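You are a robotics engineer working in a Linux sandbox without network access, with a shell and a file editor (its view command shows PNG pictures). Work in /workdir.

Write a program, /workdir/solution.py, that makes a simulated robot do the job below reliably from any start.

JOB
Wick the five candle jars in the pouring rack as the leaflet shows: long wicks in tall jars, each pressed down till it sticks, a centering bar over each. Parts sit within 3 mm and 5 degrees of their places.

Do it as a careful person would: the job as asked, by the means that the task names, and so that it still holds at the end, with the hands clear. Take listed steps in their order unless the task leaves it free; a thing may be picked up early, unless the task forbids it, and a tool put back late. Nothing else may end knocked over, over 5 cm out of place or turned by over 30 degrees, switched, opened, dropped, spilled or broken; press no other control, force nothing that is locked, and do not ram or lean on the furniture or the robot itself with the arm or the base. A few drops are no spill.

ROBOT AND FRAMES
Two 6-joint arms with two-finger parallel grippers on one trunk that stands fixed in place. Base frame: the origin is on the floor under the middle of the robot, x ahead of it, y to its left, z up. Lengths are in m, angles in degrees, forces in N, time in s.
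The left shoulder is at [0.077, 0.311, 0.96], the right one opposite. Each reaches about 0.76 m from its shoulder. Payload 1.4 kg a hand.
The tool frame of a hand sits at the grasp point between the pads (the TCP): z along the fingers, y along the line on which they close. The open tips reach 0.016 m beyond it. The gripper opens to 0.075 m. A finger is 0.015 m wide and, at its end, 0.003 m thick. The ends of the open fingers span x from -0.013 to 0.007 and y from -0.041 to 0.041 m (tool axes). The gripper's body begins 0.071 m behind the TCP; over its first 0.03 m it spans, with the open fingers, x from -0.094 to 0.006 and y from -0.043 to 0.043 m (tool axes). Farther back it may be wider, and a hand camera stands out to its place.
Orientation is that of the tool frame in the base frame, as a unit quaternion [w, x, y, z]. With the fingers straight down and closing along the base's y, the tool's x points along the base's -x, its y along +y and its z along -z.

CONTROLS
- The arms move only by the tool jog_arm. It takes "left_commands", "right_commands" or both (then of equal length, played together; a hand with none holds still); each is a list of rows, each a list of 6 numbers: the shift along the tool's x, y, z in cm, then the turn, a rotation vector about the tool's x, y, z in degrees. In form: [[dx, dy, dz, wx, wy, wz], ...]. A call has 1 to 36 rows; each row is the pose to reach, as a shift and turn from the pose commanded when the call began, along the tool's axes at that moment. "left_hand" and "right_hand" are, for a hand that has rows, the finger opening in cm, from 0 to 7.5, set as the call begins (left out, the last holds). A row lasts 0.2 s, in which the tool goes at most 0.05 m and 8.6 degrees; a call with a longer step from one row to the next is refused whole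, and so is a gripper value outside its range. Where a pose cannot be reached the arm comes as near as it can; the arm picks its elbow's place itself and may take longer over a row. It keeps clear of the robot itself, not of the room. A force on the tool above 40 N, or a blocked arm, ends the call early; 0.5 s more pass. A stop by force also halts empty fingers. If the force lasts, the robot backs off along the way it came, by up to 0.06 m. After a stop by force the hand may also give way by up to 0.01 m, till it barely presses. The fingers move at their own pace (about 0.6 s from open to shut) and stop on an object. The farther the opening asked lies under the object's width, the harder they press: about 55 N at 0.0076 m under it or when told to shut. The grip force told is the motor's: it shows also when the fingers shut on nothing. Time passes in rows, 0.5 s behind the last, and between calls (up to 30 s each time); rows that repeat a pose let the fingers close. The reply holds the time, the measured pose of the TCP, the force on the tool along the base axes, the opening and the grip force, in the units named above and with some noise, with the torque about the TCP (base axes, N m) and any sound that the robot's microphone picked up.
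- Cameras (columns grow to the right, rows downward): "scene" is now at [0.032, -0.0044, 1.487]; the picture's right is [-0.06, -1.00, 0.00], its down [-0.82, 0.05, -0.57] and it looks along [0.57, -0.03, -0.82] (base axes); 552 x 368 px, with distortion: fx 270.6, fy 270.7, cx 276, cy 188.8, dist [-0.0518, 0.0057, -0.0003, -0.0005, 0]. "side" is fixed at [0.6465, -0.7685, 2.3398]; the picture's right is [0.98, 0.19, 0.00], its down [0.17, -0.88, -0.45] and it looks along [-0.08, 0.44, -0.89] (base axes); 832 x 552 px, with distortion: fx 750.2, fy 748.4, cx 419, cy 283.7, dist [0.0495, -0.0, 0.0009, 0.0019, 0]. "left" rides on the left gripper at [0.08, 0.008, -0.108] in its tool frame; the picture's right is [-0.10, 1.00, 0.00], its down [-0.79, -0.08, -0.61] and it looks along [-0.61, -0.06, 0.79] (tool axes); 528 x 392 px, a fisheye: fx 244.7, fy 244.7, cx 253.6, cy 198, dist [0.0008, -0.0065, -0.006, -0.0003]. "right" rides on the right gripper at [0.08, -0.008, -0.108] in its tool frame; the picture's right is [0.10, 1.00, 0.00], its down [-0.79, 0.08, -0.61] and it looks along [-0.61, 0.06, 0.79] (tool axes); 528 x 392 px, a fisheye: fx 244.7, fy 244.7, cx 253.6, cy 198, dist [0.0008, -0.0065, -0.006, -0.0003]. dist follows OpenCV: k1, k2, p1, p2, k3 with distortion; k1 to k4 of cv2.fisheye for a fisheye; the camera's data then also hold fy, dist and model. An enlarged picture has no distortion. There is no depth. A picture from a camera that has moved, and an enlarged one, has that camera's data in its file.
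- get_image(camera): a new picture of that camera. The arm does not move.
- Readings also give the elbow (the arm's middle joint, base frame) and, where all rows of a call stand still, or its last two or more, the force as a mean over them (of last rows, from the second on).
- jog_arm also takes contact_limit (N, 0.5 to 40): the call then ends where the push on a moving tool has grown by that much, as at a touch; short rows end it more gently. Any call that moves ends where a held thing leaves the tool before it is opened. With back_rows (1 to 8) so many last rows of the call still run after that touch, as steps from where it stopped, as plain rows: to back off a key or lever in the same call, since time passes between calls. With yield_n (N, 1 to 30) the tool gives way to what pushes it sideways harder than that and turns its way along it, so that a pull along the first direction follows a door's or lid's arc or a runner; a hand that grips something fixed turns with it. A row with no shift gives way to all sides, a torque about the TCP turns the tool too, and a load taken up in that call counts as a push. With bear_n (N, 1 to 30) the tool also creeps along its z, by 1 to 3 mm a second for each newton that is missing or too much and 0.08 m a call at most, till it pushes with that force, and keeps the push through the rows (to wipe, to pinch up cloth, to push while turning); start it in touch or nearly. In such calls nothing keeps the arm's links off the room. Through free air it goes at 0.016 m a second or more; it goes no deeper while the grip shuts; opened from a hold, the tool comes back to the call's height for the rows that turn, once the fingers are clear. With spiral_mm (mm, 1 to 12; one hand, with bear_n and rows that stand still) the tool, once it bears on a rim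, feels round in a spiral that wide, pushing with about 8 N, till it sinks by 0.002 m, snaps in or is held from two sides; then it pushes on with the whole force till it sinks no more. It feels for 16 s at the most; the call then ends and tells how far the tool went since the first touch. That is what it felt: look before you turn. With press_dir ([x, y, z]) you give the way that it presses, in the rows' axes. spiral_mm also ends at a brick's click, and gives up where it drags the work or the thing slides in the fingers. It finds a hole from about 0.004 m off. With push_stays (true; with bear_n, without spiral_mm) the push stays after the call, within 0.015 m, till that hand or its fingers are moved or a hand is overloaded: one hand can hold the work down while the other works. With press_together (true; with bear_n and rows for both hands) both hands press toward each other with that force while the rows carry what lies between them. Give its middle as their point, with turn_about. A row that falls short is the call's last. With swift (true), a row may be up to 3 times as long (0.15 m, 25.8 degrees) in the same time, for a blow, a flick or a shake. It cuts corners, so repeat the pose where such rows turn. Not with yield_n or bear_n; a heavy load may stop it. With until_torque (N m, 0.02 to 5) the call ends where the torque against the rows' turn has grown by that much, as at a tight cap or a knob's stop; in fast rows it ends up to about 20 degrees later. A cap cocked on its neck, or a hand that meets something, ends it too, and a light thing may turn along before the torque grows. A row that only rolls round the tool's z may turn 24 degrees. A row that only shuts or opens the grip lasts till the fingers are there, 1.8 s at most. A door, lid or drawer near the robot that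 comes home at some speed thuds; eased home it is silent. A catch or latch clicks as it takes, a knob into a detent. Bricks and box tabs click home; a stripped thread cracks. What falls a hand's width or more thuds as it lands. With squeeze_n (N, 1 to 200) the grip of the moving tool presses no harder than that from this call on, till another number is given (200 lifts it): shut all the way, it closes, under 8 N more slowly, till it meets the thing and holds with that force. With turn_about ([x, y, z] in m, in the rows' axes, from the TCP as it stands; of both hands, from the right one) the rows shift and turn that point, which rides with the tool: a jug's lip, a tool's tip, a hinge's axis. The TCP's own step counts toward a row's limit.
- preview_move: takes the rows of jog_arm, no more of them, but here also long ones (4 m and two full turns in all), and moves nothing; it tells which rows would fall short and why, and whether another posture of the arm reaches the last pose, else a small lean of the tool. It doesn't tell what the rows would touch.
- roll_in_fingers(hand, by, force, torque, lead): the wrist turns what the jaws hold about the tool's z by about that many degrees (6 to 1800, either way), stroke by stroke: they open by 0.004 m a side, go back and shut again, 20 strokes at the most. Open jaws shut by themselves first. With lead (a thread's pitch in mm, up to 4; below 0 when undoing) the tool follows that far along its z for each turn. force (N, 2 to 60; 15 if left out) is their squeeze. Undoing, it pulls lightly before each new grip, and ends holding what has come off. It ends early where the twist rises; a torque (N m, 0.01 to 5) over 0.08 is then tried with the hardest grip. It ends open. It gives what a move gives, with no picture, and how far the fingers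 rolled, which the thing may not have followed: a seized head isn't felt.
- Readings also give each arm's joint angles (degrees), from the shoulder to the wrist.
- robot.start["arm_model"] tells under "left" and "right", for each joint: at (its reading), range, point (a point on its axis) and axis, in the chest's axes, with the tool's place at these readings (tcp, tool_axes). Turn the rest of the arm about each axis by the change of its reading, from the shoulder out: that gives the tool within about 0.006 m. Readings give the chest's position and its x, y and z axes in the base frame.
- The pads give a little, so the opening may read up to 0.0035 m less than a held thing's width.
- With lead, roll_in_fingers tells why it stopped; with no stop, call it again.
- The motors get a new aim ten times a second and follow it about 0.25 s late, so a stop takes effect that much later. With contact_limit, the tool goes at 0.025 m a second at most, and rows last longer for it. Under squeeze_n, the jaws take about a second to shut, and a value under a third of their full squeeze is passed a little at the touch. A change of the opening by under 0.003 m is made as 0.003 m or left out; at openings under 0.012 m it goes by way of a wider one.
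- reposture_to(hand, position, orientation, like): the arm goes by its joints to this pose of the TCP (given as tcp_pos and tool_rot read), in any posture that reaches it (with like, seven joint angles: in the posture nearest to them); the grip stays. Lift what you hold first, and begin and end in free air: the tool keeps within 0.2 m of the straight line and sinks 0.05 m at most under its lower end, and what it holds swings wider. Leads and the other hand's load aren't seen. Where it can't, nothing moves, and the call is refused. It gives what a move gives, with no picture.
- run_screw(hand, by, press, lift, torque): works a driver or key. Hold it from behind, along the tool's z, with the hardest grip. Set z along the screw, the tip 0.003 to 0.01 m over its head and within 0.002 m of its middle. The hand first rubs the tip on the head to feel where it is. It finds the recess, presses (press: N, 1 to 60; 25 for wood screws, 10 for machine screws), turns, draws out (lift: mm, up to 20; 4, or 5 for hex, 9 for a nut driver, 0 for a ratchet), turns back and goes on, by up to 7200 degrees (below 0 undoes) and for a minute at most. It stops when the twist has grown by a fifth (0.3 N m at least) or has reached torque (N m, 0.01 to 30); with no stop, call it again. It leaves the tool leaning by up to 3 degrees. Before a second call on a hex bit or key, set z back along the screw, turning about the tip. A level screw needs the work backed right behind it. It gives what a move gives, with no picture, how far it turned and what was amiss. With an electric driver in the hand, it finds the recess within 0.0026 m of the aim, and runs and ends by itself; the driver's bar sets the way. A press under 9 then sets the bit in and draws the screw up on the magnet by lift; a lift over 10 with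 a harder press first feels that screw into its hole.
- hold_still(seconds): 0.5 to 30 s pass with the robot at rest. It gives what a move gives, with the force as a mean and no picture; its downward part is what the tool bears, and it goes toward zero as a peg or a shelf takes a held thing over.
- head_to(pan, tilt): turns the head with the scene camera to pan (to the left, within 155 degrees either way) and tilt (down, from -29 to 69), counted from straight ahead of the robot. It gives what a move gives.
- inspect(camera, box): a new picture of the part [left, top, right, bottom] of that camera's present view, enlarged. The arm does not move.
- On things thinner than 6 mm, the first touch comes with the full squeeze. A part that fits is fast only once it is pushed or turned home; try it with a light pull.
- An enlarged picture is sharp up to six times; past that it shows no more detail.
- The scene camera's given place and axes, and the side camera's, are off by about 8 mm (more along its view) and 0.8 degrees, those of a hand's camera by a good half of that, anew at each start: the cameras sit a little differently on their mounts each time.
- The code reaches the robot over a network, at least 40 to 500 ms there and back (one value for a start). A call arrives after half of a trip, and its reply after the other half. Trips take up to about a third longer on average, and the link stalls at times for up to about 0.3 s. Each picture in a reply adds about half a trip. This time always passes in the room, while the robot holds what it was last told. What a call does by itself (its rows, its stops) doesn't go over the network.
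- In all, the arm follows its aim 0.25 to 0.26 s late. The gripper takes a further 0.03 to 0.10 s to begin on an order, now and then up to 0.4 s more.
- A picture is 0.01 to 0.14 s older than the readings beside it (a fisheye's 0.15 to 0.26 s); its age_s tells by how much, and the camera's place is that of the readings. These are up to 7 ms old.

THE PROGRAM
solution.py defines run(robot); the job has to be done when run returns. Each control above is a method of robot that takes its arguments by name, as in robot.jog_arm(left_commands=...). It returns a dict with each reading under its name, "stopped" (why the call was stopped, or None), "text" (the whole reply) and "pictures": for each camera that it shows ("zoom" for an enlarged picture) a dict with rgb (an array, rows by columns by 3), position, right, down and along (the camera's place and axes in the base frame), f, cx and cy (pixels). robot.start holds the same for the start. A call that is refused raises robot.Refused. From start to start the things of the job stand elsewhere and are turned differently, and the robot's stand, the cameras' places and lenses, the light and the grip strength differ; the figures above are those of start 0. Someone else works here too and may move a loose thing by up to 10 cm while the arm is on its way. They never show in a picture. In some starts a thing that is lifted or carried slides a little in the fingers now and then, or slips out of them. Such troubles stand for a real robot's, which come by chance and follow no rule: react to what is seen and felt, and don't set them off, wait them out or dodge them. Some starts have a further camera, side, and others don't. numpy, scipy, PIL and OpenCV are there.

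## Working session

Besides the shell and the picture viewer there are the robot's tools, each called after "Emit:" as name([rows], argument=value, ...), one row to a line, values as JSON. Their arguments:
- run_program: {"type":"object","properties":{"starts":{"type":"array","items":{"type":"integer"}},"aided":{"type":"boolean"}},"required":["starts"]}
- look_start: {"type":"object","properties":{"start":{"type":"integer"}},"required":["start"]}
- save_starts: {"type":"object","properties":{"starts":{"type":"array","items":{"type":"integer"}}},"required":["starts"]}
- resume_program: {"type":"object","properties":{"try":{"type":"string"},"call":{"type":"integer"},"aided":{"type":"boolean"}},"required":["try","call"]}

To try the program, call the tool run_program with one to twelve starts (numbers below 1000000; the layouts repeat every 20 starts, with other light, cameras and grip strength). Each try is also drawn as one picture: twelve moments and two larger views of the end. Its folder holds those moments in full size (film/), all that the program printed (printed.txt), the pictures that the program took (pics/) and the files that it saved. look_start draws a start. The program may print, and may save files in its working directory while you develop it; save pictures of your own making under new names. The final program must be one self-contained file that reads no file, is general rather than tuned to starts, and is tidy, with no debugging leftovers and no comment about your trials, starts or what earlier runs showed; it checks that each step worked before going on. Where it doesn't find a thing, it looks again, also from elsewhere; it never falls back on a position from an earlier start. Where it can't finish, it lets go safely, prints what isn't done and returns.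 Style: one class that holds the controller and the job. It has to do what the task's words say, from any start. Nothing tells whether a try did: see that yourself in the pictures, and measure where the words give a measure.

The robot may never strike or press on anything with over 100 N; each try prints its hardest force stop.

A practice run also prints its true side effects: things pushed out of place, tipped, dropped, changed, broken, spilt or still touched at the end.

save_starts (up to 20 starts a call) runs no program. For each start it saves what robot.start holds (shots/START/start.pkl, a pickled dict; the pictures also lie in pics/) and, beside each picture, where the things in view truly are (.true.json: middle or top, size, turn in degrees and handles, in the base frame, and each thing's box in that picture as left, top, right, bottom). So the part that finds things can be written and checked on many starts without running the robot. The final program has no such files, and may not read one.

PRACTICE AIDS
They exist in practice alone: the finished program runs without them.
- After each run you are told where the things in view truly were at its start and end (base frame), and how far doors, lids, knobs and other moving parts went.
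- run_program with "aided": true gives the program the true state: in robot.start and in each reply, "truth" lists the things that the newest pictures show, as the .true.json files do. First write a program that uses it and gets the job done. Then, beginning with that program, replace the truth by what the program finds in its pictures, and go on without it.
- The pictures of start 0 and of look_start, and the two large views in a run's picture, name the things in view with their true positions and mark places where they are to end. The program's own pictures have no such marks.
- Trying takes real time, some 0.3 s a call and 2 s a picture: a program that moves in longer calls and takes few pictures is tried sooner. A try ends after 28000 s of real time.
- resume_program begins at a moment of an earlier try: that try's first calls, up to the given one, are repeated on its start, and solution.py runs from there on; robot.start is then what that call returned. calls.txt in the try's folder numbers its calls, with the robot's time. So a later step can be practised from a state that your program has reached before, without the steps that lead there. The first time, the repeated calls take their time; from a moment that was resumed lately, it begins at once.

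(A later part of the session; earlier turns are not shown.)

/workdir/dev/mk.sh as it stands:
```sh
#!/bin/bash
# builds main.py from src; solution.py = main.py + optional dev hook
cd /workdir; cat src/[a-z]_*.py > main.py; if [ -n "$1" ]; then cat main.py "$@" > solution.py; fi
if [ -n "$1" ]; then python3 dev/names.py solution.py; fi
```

```bash
cd /workdir && cat src/h_handle.py
```

```text
    # ------------------------------------------------------------ handling

    def pick(self, move):
        """Grip a part as planned. Returns False if it is not quite as the plan took it to be."""
        hand, part, arm = move.hand, move.part, self.arms[move.hand]
        planned, name = self.where(part), part.name
        hold, up = inverse(planned) @ move.tool, way_out(move.tool)
        self.attempt, self.sounds = (hand, move.tool), []
        self.set_opening(hand, move.width + OPEN_BY)
        self.travel(hand, shifted(move.tool, up * PICK_RISE))
        for rise, within in ((PICK_RISE / 2, 1.5 * MM), (0, 1.2 * MM), (0, 0.8 * MM)):
            first = rise > 0
            view = self.close_up(hand, part)
            if first:
                self.reconsider(view, part)
            found = self.track(view, part)
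            if found is False:
                self.lose(part)
                raise RuntimeError(f"the {part.name} is not where it was")
            if found is None and first:
                raise RuntimeError(f"the {part.name} can't be seen from the {hand} hand")
            if part.name != name or any(extent(twist_between(planned, self.where(part))) > (8 * MM, 5 * DEG)):
                self.back_off(hand)
                return False
            self.align(hand, shifted(self.where(part) @ hold, up * rise), within, 3 * MM if first else 1.5 * within)
        self.set_opening(hand, 0, squeeze_n=200 if part.kind == "wick" else 40)
        if not max(move.width - 4 * MM, 0.6 * MM) < arm.opening < move.width + 2 * MM:
            self.set_opening(hand, move.width + OPEN_BY)
            part.sure = False
            raise RuntimeError(f"the fingers missed the {part.name}")
        self.attach(part, hand)
        self.loosen(part, np.repeat([0.7 * MM, 1.5 * DEG], 3))
        arm.holding, arm.held_width = part, arm.opening
        return True

    def lift(self, hand):
        """Raise the held part clear of what stands close by, and see how it sits in the hand."""
        arm = self.arms[hand]
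        skin, others = self.outline_of(arm.holding), self.obstacles()
        near = cKDTree(skin[:, :2]).query(others[:, :2])[0] < 0.02
        rise = max(0.025, others[near, 2].max(initial=0) - skin[:, 2].min() + 0.015)
        arm.trim[2] = 0
        self.steer(hand, self.within_reach(hand, shifted(self.where(hand)[None], UP * rise))[0], pace=0.008)
        self.observe(hand, [arm.holding])

    def release(self, hand):
        """Take the load off the hand, open it and draw it away."""
        arm = self.arms[hand]
        part, tool = arm.holding, self.where(hand)
        self.attach(part, None)
        self.loosen(part, np.repeat([0.7 * MM, 1.0 * DEG], 3))
        arm.holding = None
        self.steer(hand, tool, push=0.4)
        self.set_opening(hand, arm.held_width + OPEN_BY + MM)
        self.back_off(hand)

    def tool_for(self, hand, pose, rise):
        """The best tool pose in which a hand can bring what it holds to `pose`, and its cost."""
        arm = self.arms[hand]
        cost, tools = self.rate_holds(hand, arm.holding, pose, inverse(arm.holding.pose)[None],
                                      arm.held_width + OPEN_BY, rise, self.obstacles())
        return cost[0], tools[0]

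    def new_task(self, hand, seat, supports=()):
        """The task of lowering the held part onto `supports`; `seat` gives its pose at a height above them."""
        part = self.arms[hand].holding
        task = SimpleNamespace(hand=hand, part=part, seat=seat, supports=list(supports), eyes=[hand],
                               spin=nearest_spin(part, inverse(seat(0)) @ self.where(part)),
                               lags=[(np.inf, 7 * MM)])
        task.rise = self.risen(task)
        return task

    def aim(self, task, rise):
        return task.seat(rise) @ task.spin @ inverse(task.part.pose)

    def risen(self, task):
        return self.where(task.part)[2, 3] - task.seat(0)[2, 3]

    def watch(self, task):
        """Look at the part and at what is to carry it, with each camera that sees them."""
        things = task.supports + [task.part]
        points = np.vstack([carry(task.seat(0), RING_ZONE) if thing is self.rack else self.outline_of(thing)
                            for thing in things])
        found = [self.observe(eye, things, points) for eye in task.eyes]
        for thing, results in zip(things, zip(*found)):
            if False in results and True not in results:
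                if thing is task.part and thing.parent is None:
                    self.lose(thing)
                raise RuntimeError(f"the {thing.name} is not as it should be")

    def bring(self, task, rise):
        """Carry the held part to `rise` above its seat; again, if it has slid in the fingers."""
        hand = task.hand
        for _ in range(3):
            cost, tool = self.tool_for(hand, task.seat(0), rise)
            if not np.isfinite(cost):
                break
            self.attempt = (hand, tool)
            task.spin, task.rise = inverse(task.seat(0)) @ tool @ task.part.pose, rise
            self.travel(hand, self.aim(task, rise))
            self.watch(task)
            if all(extent(twist_between(self.where(hand), self.aim(task, rise))) < (0.012, 5 * DEG)):
                return
        raise RuntimeError(f"the {task.part.name} can't be put down as it is held")

    def sink(self, task, target, step, within=None):
        """Lower the held part till it is `target` above its seat. Returns False if it is stopped before.

        The soft arm moves evenly only one way, so it is never raised here, only steered sideways
        to `within` of the seat's axis. It is stopped when it trails its command by more than it
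        did higher up.
        """
        while (risen := self.risen(task)) > target + 0.7 * MM:
            usual = max(lag for height, lag in task.lags if height > risen + 3 * MM)
            if risen - task.rise > usual + 4.5 * MM:
                return False
            task.lags.append((risen, risen - task.rise))
            task.rise -= np.clip(risen - target, 1.5 * MM, step)
            for _ in range(3):
                self.steer(task.hand, self.aim(task, task.rise), pace=0.005, rest=1)
                if within is None or self.risen(task) - task.rise > usual:
                    break
                miss = twist_between(self.where(task.part), task.seat(task.rise) @ task.spin)
                self.trim_by(task.hand, miss, [0.45, 0.45, 0, 0.3, 0.3, 0.3])
                if np.linalg.norm(miss[:2]) < within:
                    break
        return True

    def touch_down(self, task):
        """Lower the held part till it rests."""
        self.sink(task, -0.015, 0.004)

    def note_slide(self, task, give=0.0):
        """A part can't be below its seat: what it seems to be, beyond `give`, it has slid in the fingers."""
        part, slid = task.part, max(-self.risen(task) - give, 0)
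        part.pose = shifted(part.pose, slid * UP @ self.where(part.parent)[:3, :3])
        self.loosen(part, [0, 0, min(slid, 2 * MM), 0, 0, 0])
        return slid

    def put_down(self, hand, pose, blind=False):
        """Put the held part on the board; `blind` if it isn't seen in the hand."""
        task = self.new_task(hand, lambda rise: shifted(pose, UP * rise))
        task.eyes = [] if blind else [hand]
        self.bring(task, 0.02 + 0.015 * blind)
        self.sink(task, 0.008, 0.006, 2 * MM)
        self.touch_down(task)
        self.note_slide(task, MM)
        self.release(hand)
        if abs(tilt_of(pose) - tilt_of(settled(task.part, pose))) > 5 * DEG:
            self.add_part(task.part, settled(task.part, self.where(task.part)), np.repeat(NUDGE, 3))
        task.eyes = [hand]
        self.watch(task)
        self.rest_on_bench(task.part)

    def post_watch(self, task, height):
        """Have the free hand look from the side at the part as it comes `height` above its seat."""
        hand, middle = OTHER[task.hand], task.seat(height)[:3, 3]
        radius = JAR_RADIUS + 0.002 if task.part.kind == "jar" else 0.004
        points = np.vstack([circle_edge(radius, z, 8, middle=middle)[:, :3] for z in (0.002, 0.008, 0.014)])
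        tools = self.vantages(hand, points.mean(0), (0.27, 0.33, 0.4), (20, 35, 50, 60))
        busy = [self.aim(task, rise) for rise in (0, max(height + 0.02, PICK_RISE))]
        if len(tools):
            tools = tools[self.gap_to_other_arm(hand, tools, busy) > 0.035]
        if len(tools):
            hidden, eyes = self.screens(), (tools @ self.arms[hand].mount)[:, :3, 3]
            aside = unit(np.cross(UP, middle - self.camera(task.hand)[0][:3, 3]))
            scores = (np.abs(unit(middle - eyes) @ aside) - 1.5 * np.linalg.norm(middle - eyes, axis=1)
                      - 2 * np.array([hidden(eye, points).mean() for eye in eyes]))
            for tool in tools[np.argsort(-scores)[:8]]:
                legs, back = self.plan_path(hand, tool), self.way_home(hand, tool)
                if legs and back and self.gap_to_other_arm(hand, waypoints(legs + back, tool), busy).min() > 0.02:
                    self.run_legs(hand, legs)
                    self.set_opening(hand, 0.075)
                    task.eyes.insert(0, hand)
                    self.watch(task)
                    return

    def bear_down(self, task, forces, wobble=0.0):
        """Bear on the held part with each of the forces, then circle by `wobble`. Tells if the arm was stopped."""
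        hand, arm = task.hand, self.arms[task.hand]
        rows, task.rise = [arm.command], 0
        for force in forces:
            command = nudged(self.command_for(hand, self.aim(task, 0), force), arm.trim)
            rows += between(rows[-1], command, 0.008, 2 * DEG)
        if wobble:
            rows += [shifted(command, shift) for shift in circle_edge(wobble, 0, 10)[:, :3]]
        stopped = self.jog(hand, rows[1:] + [command] * 2)
        self.check_grip(hand)
        return bool(stopped)

    def press_home(self, task):
        """Press the held wick ever harder, till it snaps in, slides in the fingers or stalls the arm."""
        for force in PRESS_FORCES:
            if self.sounds[-1:] == [SNAP]:
                break
            if self.bear_down(task, [force]):
                force = 0
                break
            if self.note_slide(task, 2.5 * MM + GIVE * force) > 3 * MM:
                break
        self.bear_down(task, np.linspace(0.6 * force, 0.5, 3))
        self.note_slide(task, MM)

    def sticks(self, task, station):
        """Pull lightly at the held wick, and tell whether its jar comes along."""
        hand, jar, tool = task.hand, self.stations[station]["jar"], self.aim(task, 0)
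        for pull in np.arange(1, 12, 0.5):
            self.steer(hand, tool, -pull, rest=1)
            if self.risen(task) > 4 * MM:
                break
        self.loosen(jar, [0.7 * MM, 0.7 * MM, 4 * MM, DEG, DEG, 0])
        self.watch(task)
        task.rise = self.risen(task)
        stuck = self.where(jar)[2, 3] - self.place_of("jar", station)[2, 3] > task.rise / 2
        self.touch_down(task)
        self.loosen(jar, [0.7 * MM, 0.7 * MM, 10 * MM, DEG, DEG, 0])
        self.register(jar, station)
        return stuck

    def seat_part(self, task, station, mouth, effort):
        """One try at lowering the held part into its seat, whose mouth is that high. Tells if it is home."""
        kind = task.part.kind
        below, step, within = ENTRY[kind]
        task.lags = [(np.inf, (7 + 2 * effort) * MM)]
        if self.sink(task, mouth + 0.007, 0.01, 1.5 * MM):
            self.watch(task)
            if self.sink(task, mouth - below, step, within) and kind != "wick":
                self.sink(task, min(mouth - below, 0.007) if kind == "bar" else mouth, 0.005, 2 * MM)
                self.touch_down(task)
        if kind == "wick" and self.risen(task) < 6 * MM:
            self.press_home(task)
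            return self.sounds[-1:] == [SNAP] or self.sticks(task, station)
        if kind != "wick" and 1.2 * MM < self.risen(task) < {"jar": 0.016, "bar": 0.008}[kind]:
            self.bear_down(task, [3 + 1.5 * effort], (2 + effort) * MM)
            self.bear_down(task, [2])
        return self.risen(task) < (2 + 0.8 * effort) * MM

    def insert(self, hand, station):
        """Put the held part in its place at a station."""
        part, placed = self.arms[hand].holding, self.stations[station]
        kind, depth = part.kind, self.way_in(part.kind, station)
        mouth = JAR_FLOOR - RECESS_FLOOR if kind == "wick" else depth      # where the way gets narrow
        task = self.new_task(hand, lambda rise: self.place_of(kind, station, rise), placed.values() or [self.rack])
        if not self.has_entered(part, station):
            self.lift(hand)
            self.doubted = station
            self.bring(task, depth + 0.018)
        self.doubted = station
        self.post_watch(task, depth)
        for effort in range(4):
            if self.seat_part(task, station, mouth, effort):
                break
            if kind == "bar" and self.risen(task) < depth / 2:
                mouth = BAR_UNDERSIDE       # it is on the wick: only its feet can still catch
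            task.rise = max(mouth, self.risen(task)) + 0.018
            self.steer(hand, self.aim(task, task.rise), pace=0.006)
        else:
            raise RuntimeError(f"the {part.name} doesn't go into its place")
        self.note_slide(task, MM)
        self.release(hand)
        self.loosen(self.rack, [0.3 * MM, 0.3 * MM, 0, 0, 0, 0.1 * DEG])
        self.watch(task)
        self.check_way_up(part)
        if not self.sits_well(part, station):
            self.confirm([*task.supports, part], 2)
        if not self.sits_well(part, station) or self.sounds[-1:] == [POP]:
            raise RuntimeError(f"the {part.name} doesn't sit well")
        self.register(part, station)
        self.doubted = None

    def sits_well(self, part, station):
        return all(self.seat_error(part, station) < ((4 if part.kind == "wick" else 2.8) * MM, 4 * DEG))

    def register(self, part, station):
        """Note that a part is in its place, where it can hardly move any more."""
        placed = self.stations[station]
        support, seat = self.rack, self.seat(part.kind, station)
        if part.kind == "wick":
            support, seat = placed["jar"], frame(UP * RECESS_FLOOR)
        aside, tilt, part.play = {"jar": (0.35 * MM, 0.15 * DEG, (MM, 1.5 * DEG)),
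                                  "wick": (0.35 * MM, 0.7 * DEG, (0.3 * MM, 0.7 * DEG)),
                                  "bar": (1.5 * MM, 0.7 * DEG, NUDGE)}[part.kind]
        self.attach(part, support)
        self.constrain(part, support, seat @ nearest_spin(part, inverse(seat) @ part.pose),
                       [aside, aside, 0.3 * MM, tilt, tilt, 10])
        placed[part.kind] = part
```

Emit:
run_program(starts=[1080,1101,1122,1146,1167,1188,1209,1231,1252,1275,1297,1319])

```text
start 1080: the program ran to its end; ended at 1352 s after 889 calls; force stops 0; side effects: none; picture: runs/022_start1080/film.png
truly, at the start (base frame, m): pouring rack middle [0.555, -0.067, 0.76], turned -112.0 degrees; short candle jar middle [0.535, 0.378, 0.763], turned -145.0 degrees; centering bar middle [0.591, -0.361, 0.757], turned 127.0 degrees; tall candle jar middle [0.681, 0.294, 0.779], turned -68.0 degrees; centering bar middle [0.361, -0.279, 0.756], turned 24.0 degrees; short candle jar middle [0.456, 0.196, 0.774], turned -131.0 degrees; centering bar middle [0.472, -0.382, 0.757], turned 162.0 degrees; tall candle jar middle [0.305, 0.158, 0.779], turned 50.0 degrees; centering bar middle [0.352, -0.355, 0.756], turned 142.0 degrees; short candle jar middle [0.568, 0.291, 0.774], turned -165.0 degrees; centering bar middle [0.339, 0.077, 0.756], turned -110.0 degrees; short wick middle [0.405, 0.12, 0.787], turned -90.0 degrees; long wick middle [0.405, -0.045, 0.796], turned -90.0 degrees; short wick middle [0.405, 0.065, 0.787], turned -90.0 degrees; long wick middle [0.405, -0.1, 0.796], turned -90.0 degrees; short wick middle [0.405, 0.01, 0.787], turned -90.0 degrees
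truly, at the end (base frame, m): pouring rack middle [0.555, -0.068, 0.76], turned -111.0 degrees; short candle jar middle [0.554, -0.067, 0.782], turned -141.0 degrees; centering bar middle [0.555, -0.067, 0.808], turned 158.0 degrees; tall candle jar middle [0.583, 0.005, 0.792], turned -148.0 degrees; centering bar middle [0.526, -0.14, 0.826], turned -21.0 degrees; short candle jar middle [0.497, -0.213, 0.782], turned 116.0 degrees; centering bar middle [0.497, -0.214, 0.808], turned -21.0 degrees; tall candle jar middle [0.526, -0.14, 0.791], turned -108.0 degrees; centering bar middle [0.584, 0.006, 0.826], turned 158.0 degrees; short candle jar middle [0.612, 0.078, 0.783], turned -172.0 degrees; centering bar middle [0.612, 0.078, 0.808], turned -22.0 degrees; short wick middle [0.612, 0.078, 0.801], turned -3.0 degrees; long wick middle [0.526, -0.14, 0.809], turned 78.0 degrees; short wick middle [0.554, -0.067, 0.801], turned -175.0 degrees; long wick middle [0.583, 0.005, 0.81], turned -137.0 degrees; short wick middle [0.497, -0.213, 0.8], turned 64.0 degrees
the short jar is in place at ring 1
the short jar is in place at ring 3
the short jar is in place at ring 5
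the tall jar is in place at ring 2
the tall jar is in place at ring 4
the short wick is in place at ring 1
the short wick is in place at ring 3
the short wick is in place at ring 5
the tall wick is in place at ring 2
the tall wick is in place at ring 4
the bar is not where it was
the bar is in place at ring 1
the bar is in place at ring 3
the bar is in place at ring 5
the bar is in place at ring 2
the bar is in place at ring 4
All five jars are wicked and have their bars.

start 1101: the program ran to its end; ended at 1712 s after 976 calls; force stops 0; side effects: none; picture: runs/022_start1101/film.png
truly, at the start (base frame, m): pouring rack middle [0.545, -0.08, 0.76], turned -90.0 degrees; short candle jar middle [0.617, 0.286, 0.775], turned -36.0 degrees; centering bar middle [0.622, -0.356, 0.757], turned -56.0 degrees; tall candle jar middle [0.524, 0.351, 0.772], turned 29.0 degrees; centering bar middle [0.513, -0.324, 0.757], turned 37.0 degrees; short candle jar middle [0.484, 0.172, 0.774], turned 36.0 degrees; centering bar middle [0.462, -0.399, 0.757], turned 13.0 degrees; tall candle jar middle [0.364, 0.179, 0.783], turned -84.0 degrees; centering bar middle [0.366, -0.357, 0.756], turned -14.0 degrees; short candle jar middle [0.426, 0.331, 0.763], turned 20.0 degrees; centering bar middle [0.369, -0.207, 0.756], turned 146.0 degrees; short wick middle [0.405, 0.07, 0.787], turned -90.0 degrees; long wick middle [0.405, -0.095, 0.796], turned -90.0 degrees; short wick middle [0.405, 0.015, 0.787], turned -90.0 degrees; long wick middle [0.405, -0.15, 0.796], turned -90.0 degrees; short wick middle [0.405, -0.04, 0.787], turned -90.0 degrees
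truly, at the end (base frame, m): pouring rack middle [0.547, -0.081, 0.76], turned -90.0 degrees; short candle jar middle [0.547, 0.075, 0.782], turned -59.0 degrees; centering bar middle [0.547, -0.16, 0.826], turned 0.0 degrees; tall candle jar middle [0.547, -0.004, 0.791], turned -1.0 degrees; centering bar middle [0.546, -0.08, 0.808], turned 0.0 degrees; short candle jar middle [0.547, -0.237, 0.782], turned 7.0 degrees; centering bar middle [0.547, -0.236, 0.808], turned 0.0 degrees; tall candle jar middle [0.546, -0.16, 0.791], turned -101.0 degrees; centering bar middle [0.548, -0.003, 0.826], turned 0.0 degrees; short candle jar middle [0.546, -0.081, 0.782], turned -40.0 degrees; centering bar middle [0.548, 0.076, 0.808], turned -179.0 degrees; short wick middle [0.547, 0.075, 0.8], turned 12.0 degrees; long wick middle [0.547, -0.004, 0.809], turned 155.0 degrees; short wick middle [0.546, -0.081, 0.8], turned 41.0 degrees; long wick middle [0.546, -0.16, 0.809], turned -125.0 degrees; short wick middle [0.547, -0.237, 0.8], turned 49.0 degrees
the short jar is in place at ring 1
the short jar is not where it was
the short jar is in place at ring 3
the short jar is in place at ring 5
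the tall jar is in place at ring 2
the tall jar is in place at ring 4
the short wick is in place at ring 1
the short wick is in place at ring 3
the short wick is in place at ring 5
the tall wick is in place at ring 2
the tall wick is in place at ring 4
the bar is in place at ring 1
the bar is in place at ring 3
the bar is in place at ring 5
the bar is in place at ring 2
the bar is in place at ring 4
All five jars are wicked and have their bars.

start 1122: the program ran to its end; ended at 2056 s after 1288 calls; force stops 0; side effects: none; picture: runs/022_start1122/film.png
truly, at the start (base frame, m): pouring rack middle [0.495, -0.08, 0.76], turned -90.0 degrees; short candle jar middle [0.634, 0.22, 0.77], turned -124.0 degrees; centering bar middle [0.554, -0.425, 0.757], turned -42.0 degrees; tall candle jar middle [0.281, 0.247, 0.783], turned 139.0 degrees; centering bar middle [0.472, -0.356, 0.757], turned -143.0 degrees; short candle jar middle [0.466, 0.193, 0.774], turned -106.0 degrees; centering bar middle [0.404, -0.434, 0.757], turned -160.0 degrees; tall candle jar middle [0.279, 0.02, 0.783], turned -77.0 degrees; centering bar middle [0.393, -0.353, 0.756], turned 115.0 degrees; short candle jar middle [0.453, 0.337, 0.763], turned 115.0 degrees; centering bar middle [0.319, -0.27, 0.756], turned 61.0 degrees; short wick middle [0.355, 0.07, 0.787], turned -90.0 degrees; long wick middle [0.355, -0.095, 0.796], turned -90.0 degrees; short wick middle [0.355, 0.015, 0.787], turned -90.0 degrees; long wick middle [0.355, -0.15, 0.796], turned -90.0 degrees; short wick middle [0.355, -0.04, 0.787], turned -90.0 degrees
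truly, at the end (base frame, m): pouring rack middle [0.495, -0.08, 0.76], turned -90.0 degrees; short candle jar middle [0.495, 0.075, 0.782], turned -140.0 degrees; centering bar middle [0.495, -0.002, 0.826], turned 0.0 degrees; tall candle jar middle [0.495, -0.002, 0.791], turned -97.0 degrees; centering bar middle [0.495, 0.075, 0.808], turned 0.0 degrees; short candle jar middle [0.495, -0.237, 0.782], turned 171.0 degrees; centering bar middle [0.493, -0.158, 0.826], turned 180.0 degrees; tall candle jar middle [0.494, -0.158, 0.791], turned -113.0 degrees; centering bar middle [0.493, -0.08, 0.808], turned 180.0 degrees; short candle jar middle [0.494, -0.08, 0.782], turned 122.0 degrees; centering bar middle [0.495, -0.237, 0.808], turned -180.0 degrees; short wick middle [0.495, 0.075, 0.8], turned -154.0 degrees; long wick middle [0.495, -0.002, 0.809], turned 75.0 degrees; short wick middle [0.494, -0.08, 0.8], turned 56.0 degrees; long wick middle [0.494, -0.158, 0.809], turned -11.0 degrees; short wick middle [0.495, -0.237, 0.8], turned -18.0 degrees
the short jar is in place at ring 1
the short jar is in place at ring 3
the short jar is in place at ring 5
the tall jar is in place at ring 2
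the tall jar is in place at ring 4
the short wick is in place at ring 1
the short wick is in place at ring 3
the short wick is in place at ring 5
the tall wick is in place at ring 2
the tall wick doesn't go into its place
the tall jar at ring 4 is out of place
the tall jar is in place at ring 4
the tall wick doesn't go into its place
the tall wick is in place at ring 4
the bar is in place at ring 1
the bar is in place at ring 3
the bar is in place at ring 5
the bar is in place at ring 2
the bar is in place at ring 4
All five jars are wicked and have their bars.

start 1146: the program ran to its end; ended at 1455 s after 941 calls; force stops 0; side effects: none; picture: runs/022_start1146/film.png
truly, at the start (base frame, m): pouring rack middle [0.607, 0.022, 0.761], turned -91.0 degrees; short candle jar middle [0.631, 0.421, 0.77], turned -68.0 degrees; centering bar middle [0.504, -0.333, 0.757], turned 176.0 degrees; tall candle jar middle [0.477, 0.31, 0.783], turned 47.0 degrees; centering bar middle [0.618, -0.315, 0.757], turned -61.0 degrees; short candle jar middle [0.59, 0.265, 0.775], turned -90.0 degrees; centering bar middle [0.542, -0.255, 0.757], turned 85.0 degrees; tall candle jar middle [0.344, 0.233, 0.783], turned 64.0 degrees; centering bar middle [0.428, -0.231, 0.756], turned -113.0 degrees; short candle jar middle [0.413, 0.439, 0.763], turned 7.0 degrees; centering bar middle [0.342, -0.211, 0.756], turned 60.0 degrees; short wick middle [0.405, 0.17, 0.787], turned -90.0 degrees; long wick middle [0.405, 0.005, 0.796], turned -90.0 degrees; short wick middle [0.405, 0.115, 0.787], turned -90.0 degrees; long wick middle [0.405, -0.05, 0.796], turned -90.0 degrees; short wick middle [0.405, 0.06, 0.787], turned -90.0 degrees
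truly, at the end (base frame, m): pouring rack middle [0.608, 0.022, 0.761], turned -91.0 degrees; short candle jar middle [0.608, 0.022, 0.783], turned -130.0 degrees; centering bar middle [0.61, 0.178, 0.808], turned -1.0 degrees; tall candle jar middle [0.608, 0.1, 0.792], turned 45.0 degrees; centering bar middle [0.606, -0.057, 0.826], turned -1.0 degrees; short candle jar middle [0.605, -0.134, 0.783], turned -119.0 degrees; centering bar middle [0.608, 0.022, 0.808], turned -1.0 degrees; tall candle jar middle [0.606, -0.056, 0.792], turned 52.0 degrees; centering bar middle [0.605, -0.133, 0.808], turned 179.0 degrees; short candle jar middle [0.609, 0.178, 0.783], turned -18.0 degrees; centering bar middle [0.609, 0.099, 0.826], turned 179.0 degrees; short wick middle [0.609, 0.178, 0.801], turned -165.0 degrees; long wick middle [0.606, -0.056, 0.81], turned 169.0 degrees; short wick middle [0.605, -0.134, 0.801], turned -177.0 degrees; long wick middle [0.608, 0.1, 0.81], turned 3.0 degrees; short wick middle [0.608, 0.022, 0.801], turned -139.0 degrees
the short jar is in place at ring 1
the short jar is in place at ring 3
the short jar is in place at ring 5
the tall jar is in place at ring 2
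the tall jar is in place at ring 4
the short wick is in place at ring 1
the short wick is in place at ring 3
the short wick is in place at ring 5
the tall wick is in place at ring 2
the tall wick is in place at ring 4
the bar is in place at ring 1
the bar is in place at ring 3
the bar is in place at ring 5
the bar is in place at ring 2
the bar is in place at ring 4
All five jars are wicked and have their bars.

start 1167: the program ran to its end; ended at 1708 s after 979 calls; force stops 0; side effects: none; picture: runs/022_start1167/film.png
truly, at the start (base frame, m): pouring rack middle [0.574, -0.112, 0.761], turned 101.0 degrees; short candle jar middle [0.642, 0.281, 0.775], turned 95.0 degrees; centering bar middle [0.538, -0.378, 0.757], turned 12.0 degrees; tall candle jar middle [0.551, 0.32, 0.778], turned -30.0 degrees; centering bar middle [0.347, -0.342, 0.756], turned -176.0 degrees; short candle jar middle [0.517, 0.184, 0.774], turned -157.0 degrees; centering bar middle [0.529, -0.434, 0.757], turned -139.0 degrees; tall candle jar middle [0.421, 0.151, 0.783], turned 176.0 degrees; centering bar middle [0.458, -0.372, 0.757], turned -26.0 degrees; short candle jar middle [0.339, 0.258, 0.774], turned 26.0 degrees; centering bar middle [0.289, 0.054, 0.746], turned 96.0 degrees; short wick middle [0.405, 0.07, 0.787], turned -90.0 degrees; long wick middle [0.405, -0.095, 0.796], turned -90.0 degrees; short wick middle [0.405, 0.015, 0.787], turned -90.0 degrees; long wick middle [0.405, -0.15, 0.796], turned -90.0 degrees; short wick middle [0.405, -0.04, 0.787], turned -90.0 degrees
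truly, at the end (base frame, m): pouring rack middle [0.575, -0.113, 0.76], turned 101.0 degrees; short candle jar middle [0.575, -0.113, 0.783], turned 55.0 degrees; centering bar middle [0.544, 0.041, 0.808], turned 11.0 degrees; tall candle jar middle [0.559, -0.036, 0.791], turned -156.0 degrees; centering bar middle [0.606, -0.266, 0.808], turned -169.0 degrees; short candle jar middle [0.544, 0.041, 0.782], turned -7.0 degrees; centering bar middle [0.591, -0.189, 0.826], turned -169.0 degrees; tall candle jar middle [0.591, -0.189, 0.792], turned 140.0 degrees; centering bar middle [0.576, -0.113, 0.808], turned 11.0 degrees; short candle jar middle [0.606, -0.266, 0.783], turned -15.0 degrees; centering bar middle [0.559, -0.037, 0.826], turned 11.0 degrees; short wick middle [0.605, -0.266, 0.801], turned 179.0 degrees; long wick middle [0.559, -0.036, 0.81], turned -173.0 degrees; short wick middle [0.544, 0.041, 0.8], turned -5.0 degrees; long wick middle [0.591, -0.189, 0.81], turned -8.0 degrees; short wick middle [0.575, -0.113, 0.801], turned -173.0 degrees
the short jar is in place at ring 1
the short jar is in place at ring 3
the short jar is not where it was
the short jar is in place at ring 5
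the tall jar is in place at ring 2
the tall jar is in place at ring 4
the short wick is in place at ring 1
the short wick is in place at ring 3
the short wick is in place at ring 5
the tall wick is in place at ring 2
the tall wick is in place at ring 4
the bar is in place at ring 1
the bar is in place at ring 3
the bar is in place at ring 5
the bar is in place at ring 2
the bar is in place at ring 4
All five jars are wicked and have their bars.

start 1188: the program ran to its end; ended at 1551 s after 1060 calls; force stops 0; side effects: none; picture: runs/022_start1188/film.png
truly, at the start (base frame, m): pouring rack middle [0.595, 0.02, 0.76], turned -90.0 degrees; short candle jar middle [0.392, 0.377, 0.774], turned -54.0 degrees; centering bar middle [0.676, -0.292, 0.757], turned 38.0 degrees; tall candle jar middle [0.479, 0.364, 0.783], turned -166.0 degrees; centering bar middle [0.623, -0.248, 0.757], turned 93.0 degrees; short candle jar middle [0.657, 0.289, 0.775], turned -114.0 degrees; centering bar middle [0.473, -0.306, 0.756], turned 113.0 degrees; tall candle jar middle [0.402, 0.021, 0.783], turned -162.0 degrees; centering bar middle [0.4, -0.262, 0.756], turned -93.0 degrees; short candle jar middle [0.612, 0.425, 0.769], turned -87.0 degrees; centering bar middle [0.409, -0.129, 0.756], turned -73.0 degrees; short wick middle [0.455, 0.17, 0.787], turned -90.0 degrees; long wick middle [0.455, 0.005, 0.796], turned -90.0 degrees; short wick middle [0.455, 0.115, 0.787], turned -90.0 degrees; long wick middle [0.455, -0.05, 0.796], turned -90.0 degrees; short wick middle [0.455, 0.06, 0.787], turned -90.0 degrees
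truly, at the end (base frame, m): pouring rack middle [0.596, 0.019, 0.76], turned -90.0 degrees; short candle jar middle [0.595, 0.02, 0.782], turned -57.0 degrees; centering bar middle [0.595, -0.059, 0.826], turned 0.0 degrees; tall candle jar middle [0.595, 0.098, 0.791], turned 129.0 degrees; centering bar middle [0.596, 0.098, 0.826], turned 180.0 degrees; short candle jar middle [0.595, 0.176, 0.782], turned -139.0 degrees; centering bar middle [0.595, 0.021, 0.808], turned -180.0 degrees; tall candle jar middle [0.595, -0.059, 0.791], turned -110.0 degrees; centering bar middle [0.595, 0.176, 0.808], turned 180.0 degrees; short candle jar middle [0.595, -0.137, 0.782], turned 153.0 degrees; centering bar middle [0.595, -0.137, 0.808], turned -180.0 degrees; short wick middle [0.595, 0.176, 0.8], turned 176.0 degrees; long wick middle [0.595, 0.098, 0.809], turned 3.0 degrees; short wick middle [0.595, 0.02, 0.8], turned -10.0 degrees; long wick middle [0.595, -0.059, 0.809], turned -12.0 degrees; short wick middle [0.595, -0.137, 0.8], turned -75.0 degrees
the short jar is in place at ring 1
the short jar is in place at ring 3
the short jar is in place at ring 5
the tall jar is in place at ring 2
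the tall jar is in place at ring 4
the short wick is in place at ring 1
the short wick is in place at ring 3
the short wick is in place at ring 5
the tall wick is in place at ring 2
the tall wick is in place at ring 4
the bar is not where it was
the bar is in place at ring 1
the bar is in place at ring 3
the bar is in place at ring 5
the bar is in place at ring 2
the bar is in place at ring 4
All five jars are wicked and have their bars.

start 1209: the program ran to its end; ended at 1592 s after 930 calls; force stops 0; side effects: none; picture: runs/022_start1209/film.png
truly, at the start (base frame, m): pouring rack middle [0.445, 0.02, 0.76], turned -90.0 degrees; short candle jar middle [0.46, 0.329, 0.774], turned 87.0 degrees; centering bar middle [0.534, -0.254, 0.757], turned 21.0 degrees; tall candle jar middle [0.379, 0.316, 0.783], turned -7.0 degrees; centering bar middle [0.441, -0.277, 0.757], turned -166.0 degrees; short candle jar middle [0.529, 0.183, 0.775], turned -77.0 degrees; centering bar middle [0.325, -0.264, 0.756], turned -96.0 degrees; tall candle jar middle [0.237, 0.047, 0.783], turned 153.0 degrees; centering bar middle [0.27, -0.291, 0.756], turned -87.0 degrees; short candle jar middle [0.429, 0.423, 0.769], turned 158.0 degrees; centering bar middle [0.282, -0.194, 0.756], turned -19.0 degrees; short wick middle [0.305, 0.17, 0.787], turned -90.0 degrees; long wick middle [0.305, 0.005, 0.796], turned -90.0 degrees; short wick middle [0.305, 0.115, 0.787], turned -90.0 degrees; long wick middle [0.305, -0.05, 0.796], turned -90.0 degrees; short wick middle [0.305, 0.06, 0.787], turned -90.0 degrees
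truly, at the end (base frame, m): pouring rack middle [0.445, 0.02, 0.76], turned -90.0 degrees; short candle jar middle [0.445, 0.02, 0.782], turned -114.0 degrees; centering bar middle [0.445, 0.1, 0.826], turned 0.0 degrees; tall candle jar middle [0.445, -0.057, 0.791], turned -16.0 degrees; centering bar middle [0.444, -0.136, 0.808], turned 180.0 degrees; short candle jar middle [0.445, 0.176, 0.782], turned -92.0 degrees; centering bar middle [0.444, -0.057, 0.826], turned 0.0 degrees; tall candle jar middle [0.445, 0.099, 0.791], turned 109.0 degrees; centering bar middle [0.445, 0.176, 0.808], turned 180.0 degrees; short candle jar middle [0.444, -0.136, 0.782], turned 37.0 degrees; centering bar middle [0.444, 0.02, 0.808], turned 0.0 degrees; short wick middle [0.445, 0.02, 0.8], turned -109.0 degrees; long wick middle [0.445, 0.099, 0.809], turned 65.0 degrees; short wick middle [0.445, 0.176, 0.8], turned 100.0 degrees; long wick middle [0.445, -0.057, 0.809], turned 108.0 degrees; short wick middle [0.444, -0.136, 0.8], turned -101.0 degrees
the short jar is in place at ring 1
the short jar is in place at ring 3
the short jar is in place at ring 5
the tall jar is in place at ring 2
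the tall jar is in place at ring 4
the short wick is in place at ring 1
the short wick is in place at ring 3
the short wick is in place at ring 5
the tall wick is in place at ring 2
the tall wick is in place at ring 4
the bar is in place at ring 1
the bar is in place at ring 3
the bar is in place at ring 5
the bar is in place at ring 2
the bar is in place at ring 4
All five jars are wicked and have their bars.

start 1231: the program ran to its end; ended at 1615 s after 855 calls; force stops 0; side effects: none; picture: runs/022_start1231/film.png
truly, at the start (base frame, m): pouring rack middle [0.491, 0.02, 0.761], turned -99.0 degrees; short candle jar middle [0.518, 0.383, 0.775], turned 70.0 degrees; centering bar middle [0.533, -0.237, 0.757], turned -43.0 degrees; tall candle jar middle [0.356, 0.317, 0.783], turned -90.0 degrees; centering bar middle [0.435, -0.27, 0.757], turned -90.0 degrees; short candle jar middle [0.49, 0.265, 0.775], turned -90.0 degrees; centering bar middle [0.374, -0.28, 0.757], turned -135.0 degrees; tall candle jar middle [0.247, 0.176, 0.783], turned -141.0 degrees; centering bar middle [0.274, -0.282, 0.756], turned -147.0 degrees; short candle jar middle [0.294, 0.381, 0.774], turned -90.0 degrees; centering bar middle [0.354, -0.199, 0.757], turned -81.0 degrees; short wick middle [0.305, 0.17, 0.787], turned -90.0 degrees; long wick middle [0.305, 0.005, 0.796], turned -90.0 degrees; short wick middle [0.305, 0.115, 0.787], turned -90.0 degrees; long wick middle [0.305, -0.05, 0.796], turned -90.0 degrees; short wick middle [0.305, 0.06, 0.787], turned -90.0 degrees
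truly, at the end (base frame, m): pouring rack middle [0.491, 0.02, 0.761], turned -99.0 degrees; short candle jar middle [0.515, 0.174, 0.783], turned 46.0 degrees; centering bar middle [0.502, 0.096, 0.826], turned 171.0 degrees; tall candle jar middle [0.478, -0.056, 0.792], turned -84.0 degrees; centering bar middle [0.465, -0.134, 0.808], turned -9.0 degrees; short candle jar middle [0.466, -0.134, 0.782], turned -91.0 degrees; centering bar middle [0.49, 0.021, 0.808], turned -9.0 degrees; tall candle jar middle [0.503, 0.097, 0.792], turned 106.0 degrees; centering bar middle [0.478, -0.056, 0.826], turned -9.0 degrees; short candle jar middle [0.49, 0.02, 0.783], turned 50.0 degrees; centering bar middle [0.516, 0.173, 0.808], turned -10.0 degrees; short wick middle [0.515, 0.174, 0.801], turned 62.0 degrees; long wick middle [0.502, 0.097, 0.81], turned 144.0 degrees; short wick middle [0.49, 0.02, 0.801], turned 34.0 degrees; long wick middle [0.478, -0.056, 0.81], turned 52.0 degrees; short wick middle [0.465, -0.134, 0.801], turned -156.0 degrees
the short jar is in place at ring 1
the short jar is in place at ring 3
the short jar is in place at ring 5
the tall jar is in place at ring 2
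the tall jar is in place at ring 4
the short wick is in place at ring 1
the short wick is in place at ring 3
the short wick is in place at ring 5
the tall wick is in place at ring 2
the tall wick is in place at ring 4
the bar is in place at ring 1
the bar is in place at ring 3
the bar is in place at ring 5
the bar is in place at ring 2
the bar is in place at ring 4
All five jars are wicked and have their bars.

start 1252: the program ran to its end; ended at 1541 s after 937 calls; force stops 0; side effects: none; picture: runs/022_start1252/film.png
truly, at the start (base frame, m): pouring rack middle [0.507, -0.017, 0.761], turned 92.0 degrees; short candle jar middle [0.418, 0.426, 0.768], turned 107.0 degrees; centering bar middle [0.47, -0.284, 0.757], turned -100.0 degrees; tall candle jar middle [0.52, 0.441, 0.773], turned -48.0 degrees; centering bar middle [0.382, -0.323, 0.757], turned -109.0 degrees; short candle jar middle [0.21, 0.298, 0.771], turned 18.0 degrees; centering bar middle [0.353, -0.24, 0.757], turned -63.0 degrees; tall candle jar middle [0.323, 0.277, 0.783], turned 101.0 degrees; centering bar middle [0.282, -0.292, 0.756], turned -122.0 degrees; short candle jar middle [0.479, 0.32, 0.775], turned -88.0 degrees; centering bar middle [0.409, 0.111, 0.757], turned -149.0 degrees; short wick middle [0.305, 0.17, 0.787], turned -90.0 degrees; long wick middle [0.305, 0.005, 0.796], turned -90.0 degrees; short wick middle [0.305, 0.115, 0.787], turned -90.0 degrees; long wick middle [0.305, -0.05, 0.796], turned -90.0 degrees; short wick middle [0.305, 0.06, 0.787], turned -90.0 degrees
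truly, at the end (base frame, m): pouring rack middle [0.507, -0.018, 0.761], turned 92.0 degrees; short candle jar middle [0.513, -0.173, 0.783], turned -29.0 degrees; centering bar middle [0.509, -0.096, 0.826], turned -178.0 degrees; tall candle jar middle [0.505, 0.06, 0.792], turned -79.0 degrees; centering bar middle [0.504, 0.059, 0.826], turned 2.0 degrees; short candle jar middle [0.502, 0.138, 0.783], turned 118.0 degrees; centering bar middle [0.506, -0.018, 0.808], turned -179.0 degrees; tall candle jar middle [0.51, -0.096, 0.792], turned 98.0 degrees; centering bar middle [0.512, -0.172, 0.808], turned -178.0 degrees; short candle jar middle [0.507, -0.018, 0.783], turned -118.0 degrees; centering bar middle [0.503, 0.139, 0.808], turned -178.0 degrees; short wick middle [0.502, 0.138, 0.801], turned -89.0 degrees; long wick middle [0.505, 0.06, 0.81], turned -69.0 degrees; short wick middle [0.507, -0.018, 0.801], turned -101.0 degrees; long wick middle [0.51, -0.096, 0.81], turned 43.0 degrees; short wick middle [0.513, -0.173, 0.801], turned -136.0 degrees
the short jar is in place at ring 1
the short jar is in place at ring 3
the left hand doesn't get to its place
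the short jar is in place at ring 5
the tall jar is in place at ring 2
the tall jar is in place at ring 4
the short wick is in place at ring 1
the short wick is in place at ring 3
the short wick is in place at ring 5
the tall wick is in place at ring 2
the tall wick is in place at ring 4
the bar is in place at ring 1
the bar is in place at ring 3
the bar is in place at ring 5
the bar is in place at ring 2
the bar is in place at ring 4
All five jars are wicked and have their bars.

start 1275: the program ran to its end; ended at 1663 s after 864 calls; force stops 0; side effects: none; picture: runs/022_start1275/film.png
truly, at the start (base frame, m): pouring rack middle [0.445, -0.08, 0.76], turned -90.0 degrees; short candle jar middle [0.302, 0.229, 0.774], turned 90.0 degrees; centering bar middle [0.328, -0.432, 0.756], turned 3.0 degrees; tall candle jar middle [0.399, 0.354, 0.772], turned 21.0 degrees; centering bar middle [0.283, -0.333, 0.756], turned -122.0 degrees; short candle jar middle [0.529, 0.028, 0.775], turned -20.0 degrees; centering bar middle [0.406, -0.405, 0.757], turned -123.0 degrees; tall candle jar middle [0.362, 0.163, 0.783], turned 79.0 degrees; centering bar middle [0.53, -0.426, 0.757], turned -124.0 degrees; short candle jar middle [0.283, 0.354, 0.763], turned -161.0 degrees; centering bar middle [0.24, -0.138, 0.756], turned -77.0 degrees; short wick middle [0.305, 0.07, 0.787], turned -90.0 degrees; long wick middle [0.305, -0.095, 0.796], turned -90.0 degrees; short wick middle [0.305, 0.015, 0.787], turned -90.0 degrees; long wick middle [0.305, -0.15, 0.796], turned -90.0 degrees; short wick middle [0.305, -0.04, 0.787], turned -90.0 degrees
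truly, at the end (base frame, m): pouring rack middle [0.446, -0.08, 0.76], turned -90.0 degrees; short candle jar middle [0.446, 0.076, 0.782], turned 90.0 degrees; centering bar middle [0.445, 0.077, 0.808], turned 180.0 degrees; tall candle jar middle [0.446, -0.003, 0.791], turned 98.0 degrees; centering bar middle [0.445, -0.236, 0.808], turned 0.0 degrees; short candle jar middle [0.446, -0.237, 0.782], turned -17.0 degrees; centering bar middle [0.444, -0.08, 0.808], turned 0.0 degrees; tall candle jar middle [0.446, -0.158, 0.791], turned 65.0 degrees; centering bar middle [0.53, -0.426, 0.757], turned -124.0 degrees; short candle jar middle [0.445, -0.08, 0.782], turned -92.0 degrees; centering bar middle [0.446, -0.159, 0.826], turned 179.0 degrees; short wick middle [0.445, -0.237, 0.8], turned 71.0 degrees; long wick middle [0.446, -0.158, 0.809], turned -109.0 degrees; short wick middle [0.445, 0.076, 0.8], turned -65.0 degrees; long wick middle [0.305, -0.15, 0.796], turned -90.0 degrees; short wick middle [0.445, -0.08, 0.8], turned 167.0 degrees
the short jar is in place at ring 1
the short jar is in place at ring 3
the short jar is in place at ring 5
the tall jar is in place at ring 2
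the tall jar slipped out of the left hand
the tall jar doesn't sit well
no hand can bring a tall jar to its place
no hand can bring a tall jar to its place
no hand can bring a tall jar to its place
no hand can bring a tall jar to its place
no hand can bring a tall jar to its place
the short wick is in place at ring 1
the short wick is in place at ring 3
the short wick is in place at ring 5
the tall wick is in place at ring 2
the bar is in place at ring 1
the bar is in place at ring 3
the bar is in place at ring 5
the bar is in place at ring 2
Not done: jar at ring 4, wick at ring 4, bar at ring 4

start 1297: the program ran to its end; ended at 1626 s after 906 calls; force stops 0; side effects: none; picture: runs/022_start1297/film.png
truly, at the start (base frame, m): pouring rack middle [0.445, -0.13, 0.76], turned -90.0 degrees; short candle jar middle [0.502, 0.235, 0.775], turned -45.0 degrees; centering bar middle [0.485, -0.378, 0.757], turned 30.0 degrees; tall candle jar middle [0.269, 0.301, 0.772], turned 87.0 degrees; centering bar middle [0.253, -0.365, 0.756], turned -90.0 degrees; short candle jar middle [0.423, 0.121, 0.774], turned 67.0 degrees; centering bar middle [0.504, -0.466, 0.757], turned 102.0 degrees; tall candle jar middle [0.238, -0.197, 0.783], turned -124.0 degrees; centering bar middle [0.389, -0.387, 0.757], turned 164.0 degrees; short candle jar middle [0.357, 0.29, 0.763], turned -46.0 degrees; centering bar middle [0.276, -0.498, 0.756], turned -28.0 degrees; short wick middle [0.305, 0.02, 0.787], turned -90.0 degrees; long wick middle [0.305, -0.145, 0.796], turned -90.0 degrees; short wick middle [0.305, -0.035, 0.787], turned -90.0 degrees; long wick middle [0.305, -0.2, 0.796], turned -90.0 degrees; short wick middle [0.305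, -0.09, 0.787], turned -90.0 degrees
truly, at the end (base frame, m): pouring rack middle [0.445, -0.13, 0.76], turned -90.0 degrees; short candle jar middle [0.445, 0.026, 0.782], turned -86.0 degrees; centering bar middle [0.444, 0.026, 0.808], turned 180.0 degrees; tall candle jar middle [0.445, -0.052, 0.791], turned 93.0 degrees; centering bar middle [0.444, -0.13, 0.808], turned 0.0 degrees; short candle jar middle [0.446, -0.287, 0.782], turned 27.0 degrees; centering bar middle [0.445, -0.051, 0.826], turned -180.0 degrees; tall candle jar middle [0.445, -0.209, 0.791], turned -65.0 degrees; centering bar middle [0.445, -0.286, 0.808], turned 0.0 degrees; short candle jar middle [0.445, -0.131, 0.782], turned -59.0 degrees; centering bar middle [0.445, -0.208, 0.826], turned 0.0 degrees; short wick middle [0.446, -0.287, 0.8], turned -110.0 degrees; long wick middle [0.444, -0.052, 0.809], turned 115.0 degrees; short wick middle [0.445, -0.131, 0.8], turned 161.0 degrees; long wick middle [0.445, -0.209, 0.809], turned 139.0 degrees; short wick middle [0.445, 0.026, 0.8], turned -64.0 degrees
the short jar is in place at ring 1
the short jar is in place at ring 3
the short jar is in place at ring 5
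the tall jar is in place at ring 2
the tall jar is in place at ring 4
the short wick is in place at ring 1
the short wick is in place at ring 3
the short wick is in place at ring 5
the tall wick is in place at ring 2
the tall wick is in place at ring 4
the bar is in place at ring 1
the bar is in place at ring 3
the bar is in place at ring 5
the bar is in place at ring 2
the bar is in place at ring 4
All five jars are wicked and have their bars.

start 1319: the program ran to its end; ended at 1513 s after 941 calls; force stops 0; side effects: none; picture: runs/022_start1319/film.png
truly, at the start (base frame, m): pouring rack middle [0.525, -0.097, 0.761], turned 79.0 degrees; short candle jar middle [0.621, 0.236, 0.772], turned 174.0 degrees; centering bar middle [0.55, -0.391, 0.757], turned 134.0 degrees; tall candle jar middle [0.416, 0.323, 0.778], turned 20.0 degrees; centering bar middle [0.458, -0.398, 0.757], turned 87.0 degrees; short candle jar middle [0.275, 0.126, 0.773], turned -102.0 degrees; centering bar middle [0.428, -0.323, 0.757], turned 5.0 degrees; tall candle jar middle [0.429, 0.174, 0.783], turned -88.0 degrees; centering bar middle [0.346, -0.405, 0.756], turned -11.0 degrees; short candle jar middle [0.51, 0.34, 0.763], turned -63.0 degrees; centering bar middle [0.329, -0.235, 0.756], turned -50.0 degrees; short wick middle [0.355, 0.07, 0.787], turned -90.0 degrees; long wick middle [0.355, -0.095, 0.796], turned -90.0 degrees; short wick middle [0.355, 0.015, 0.787], turned -90.0 degrees; long wick middle [0.355, -0.15, 0.796], turned -90.0 degrees; short wick middle [0.355, -0.04, 0.787], turned -90.0 degrees
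truly, at the end (base frame, m): pouring rack middle [0.526, -0.098, 0.761], turned 79.0 degrees; short candle jar middle [0.555, 0.056, 0.783], turned 165.0 degrees; centering bar middle [0.539, -0.02, 0.826], turned 170.0 degrees; tall candle jar middle [0.54, -0.021, 0.792], turned -110.0 degrees; centering bar middle [0.554, 0.055, 0.808], turned -10.0 degrees; short candle jar middle [0.497, -0.251, 0.782], turned 41.0 degrees; centering bar middle [0.512, -0.175, 0.826], turned 169.0 degrees; tall candle jar middle [0.511, -0.174, 0.791], turned 170.0 degrees; centering bar middle [0.524, -0.097, 0.808], turned -11.0 degrees; short candle jar middle [0.525, -0.098, 0.782], turned -19.0 degrees; centering bar middle [0.497, -0.252, 0.808], turned 169.0 degrees; short wick middle [0.497, -0.251, 0.8], turned 66.0 degrees; long wick middle [0.54, -0.021, 0.81], turned -6.0 degrees; short wick middle [0.525, -0.098, 0.801], turned -61.0 degrees; long wick middle [0.511, -0.174, 0.81], turned -54.0 degrees; short wick middle [0.555, 0.056, 0.801], turned -45.0 degrees
the short jar is in place at ring 1
the short jar is in place at ring 3
the short jar is in place at ring 5
the tall jar is in place at ring 2
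the tall jar is in place at ring 4
the short wick is in place at ring 1
the short wick is in place at ring 3
the short wick is in place at ring 5
the tall wick is in place at ring 2
the tall wick is in place at ring 4
the bar is in place at ring 1
the bar is in place at ring 3
the bar is in place at ring 5
the bar is in place at ring 2
the bar is in place at ring 4
All five jars are wicked and have their bars.
```

```bash
cd /workdir && ls runs/022_start1275 && ls runs/022_start1275/pics | wc -l && ls runs/022_start1275/pics | head -5 && head -5 runs/022_start1275/calls.txt | cut -c1-400 && wc runs/022_start1275/calls.txt && cat dev/res.sh
```

```text
calls.txt
film
film.png
pics
printed.txt
solution.py
544
000_left.json
000_left.png
000_right.json
000_right.png
000_scene.json
1 1.1 s jog_arm
2 1.6 s inspect
3 2.9 s jog_arm
4 3.4 s inspect
5 4.6 s jog_arm
  864  3456 17544 runs/022_start1275/calls.txt
#!/bin/bash
# dev/res.sh RUN CALL [hooks]: solution.py that resumes from a checkpoint
cd /workdir; R=$1; C=$2; shift; shift
cat > /tmp/res_hook.py <<EOT
def run(robot):
    import shutil;shutil.copy('/workdir/runs/$R/start.pkl','start.pkl')
    s,_=restore(robot,'/workdir/runs/$R/ck/$C.pkl');s.resumed=True;go(s)
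EOT
bash dev/mk.sh dev/log.py /tmp/res_hook.py "$@"
```

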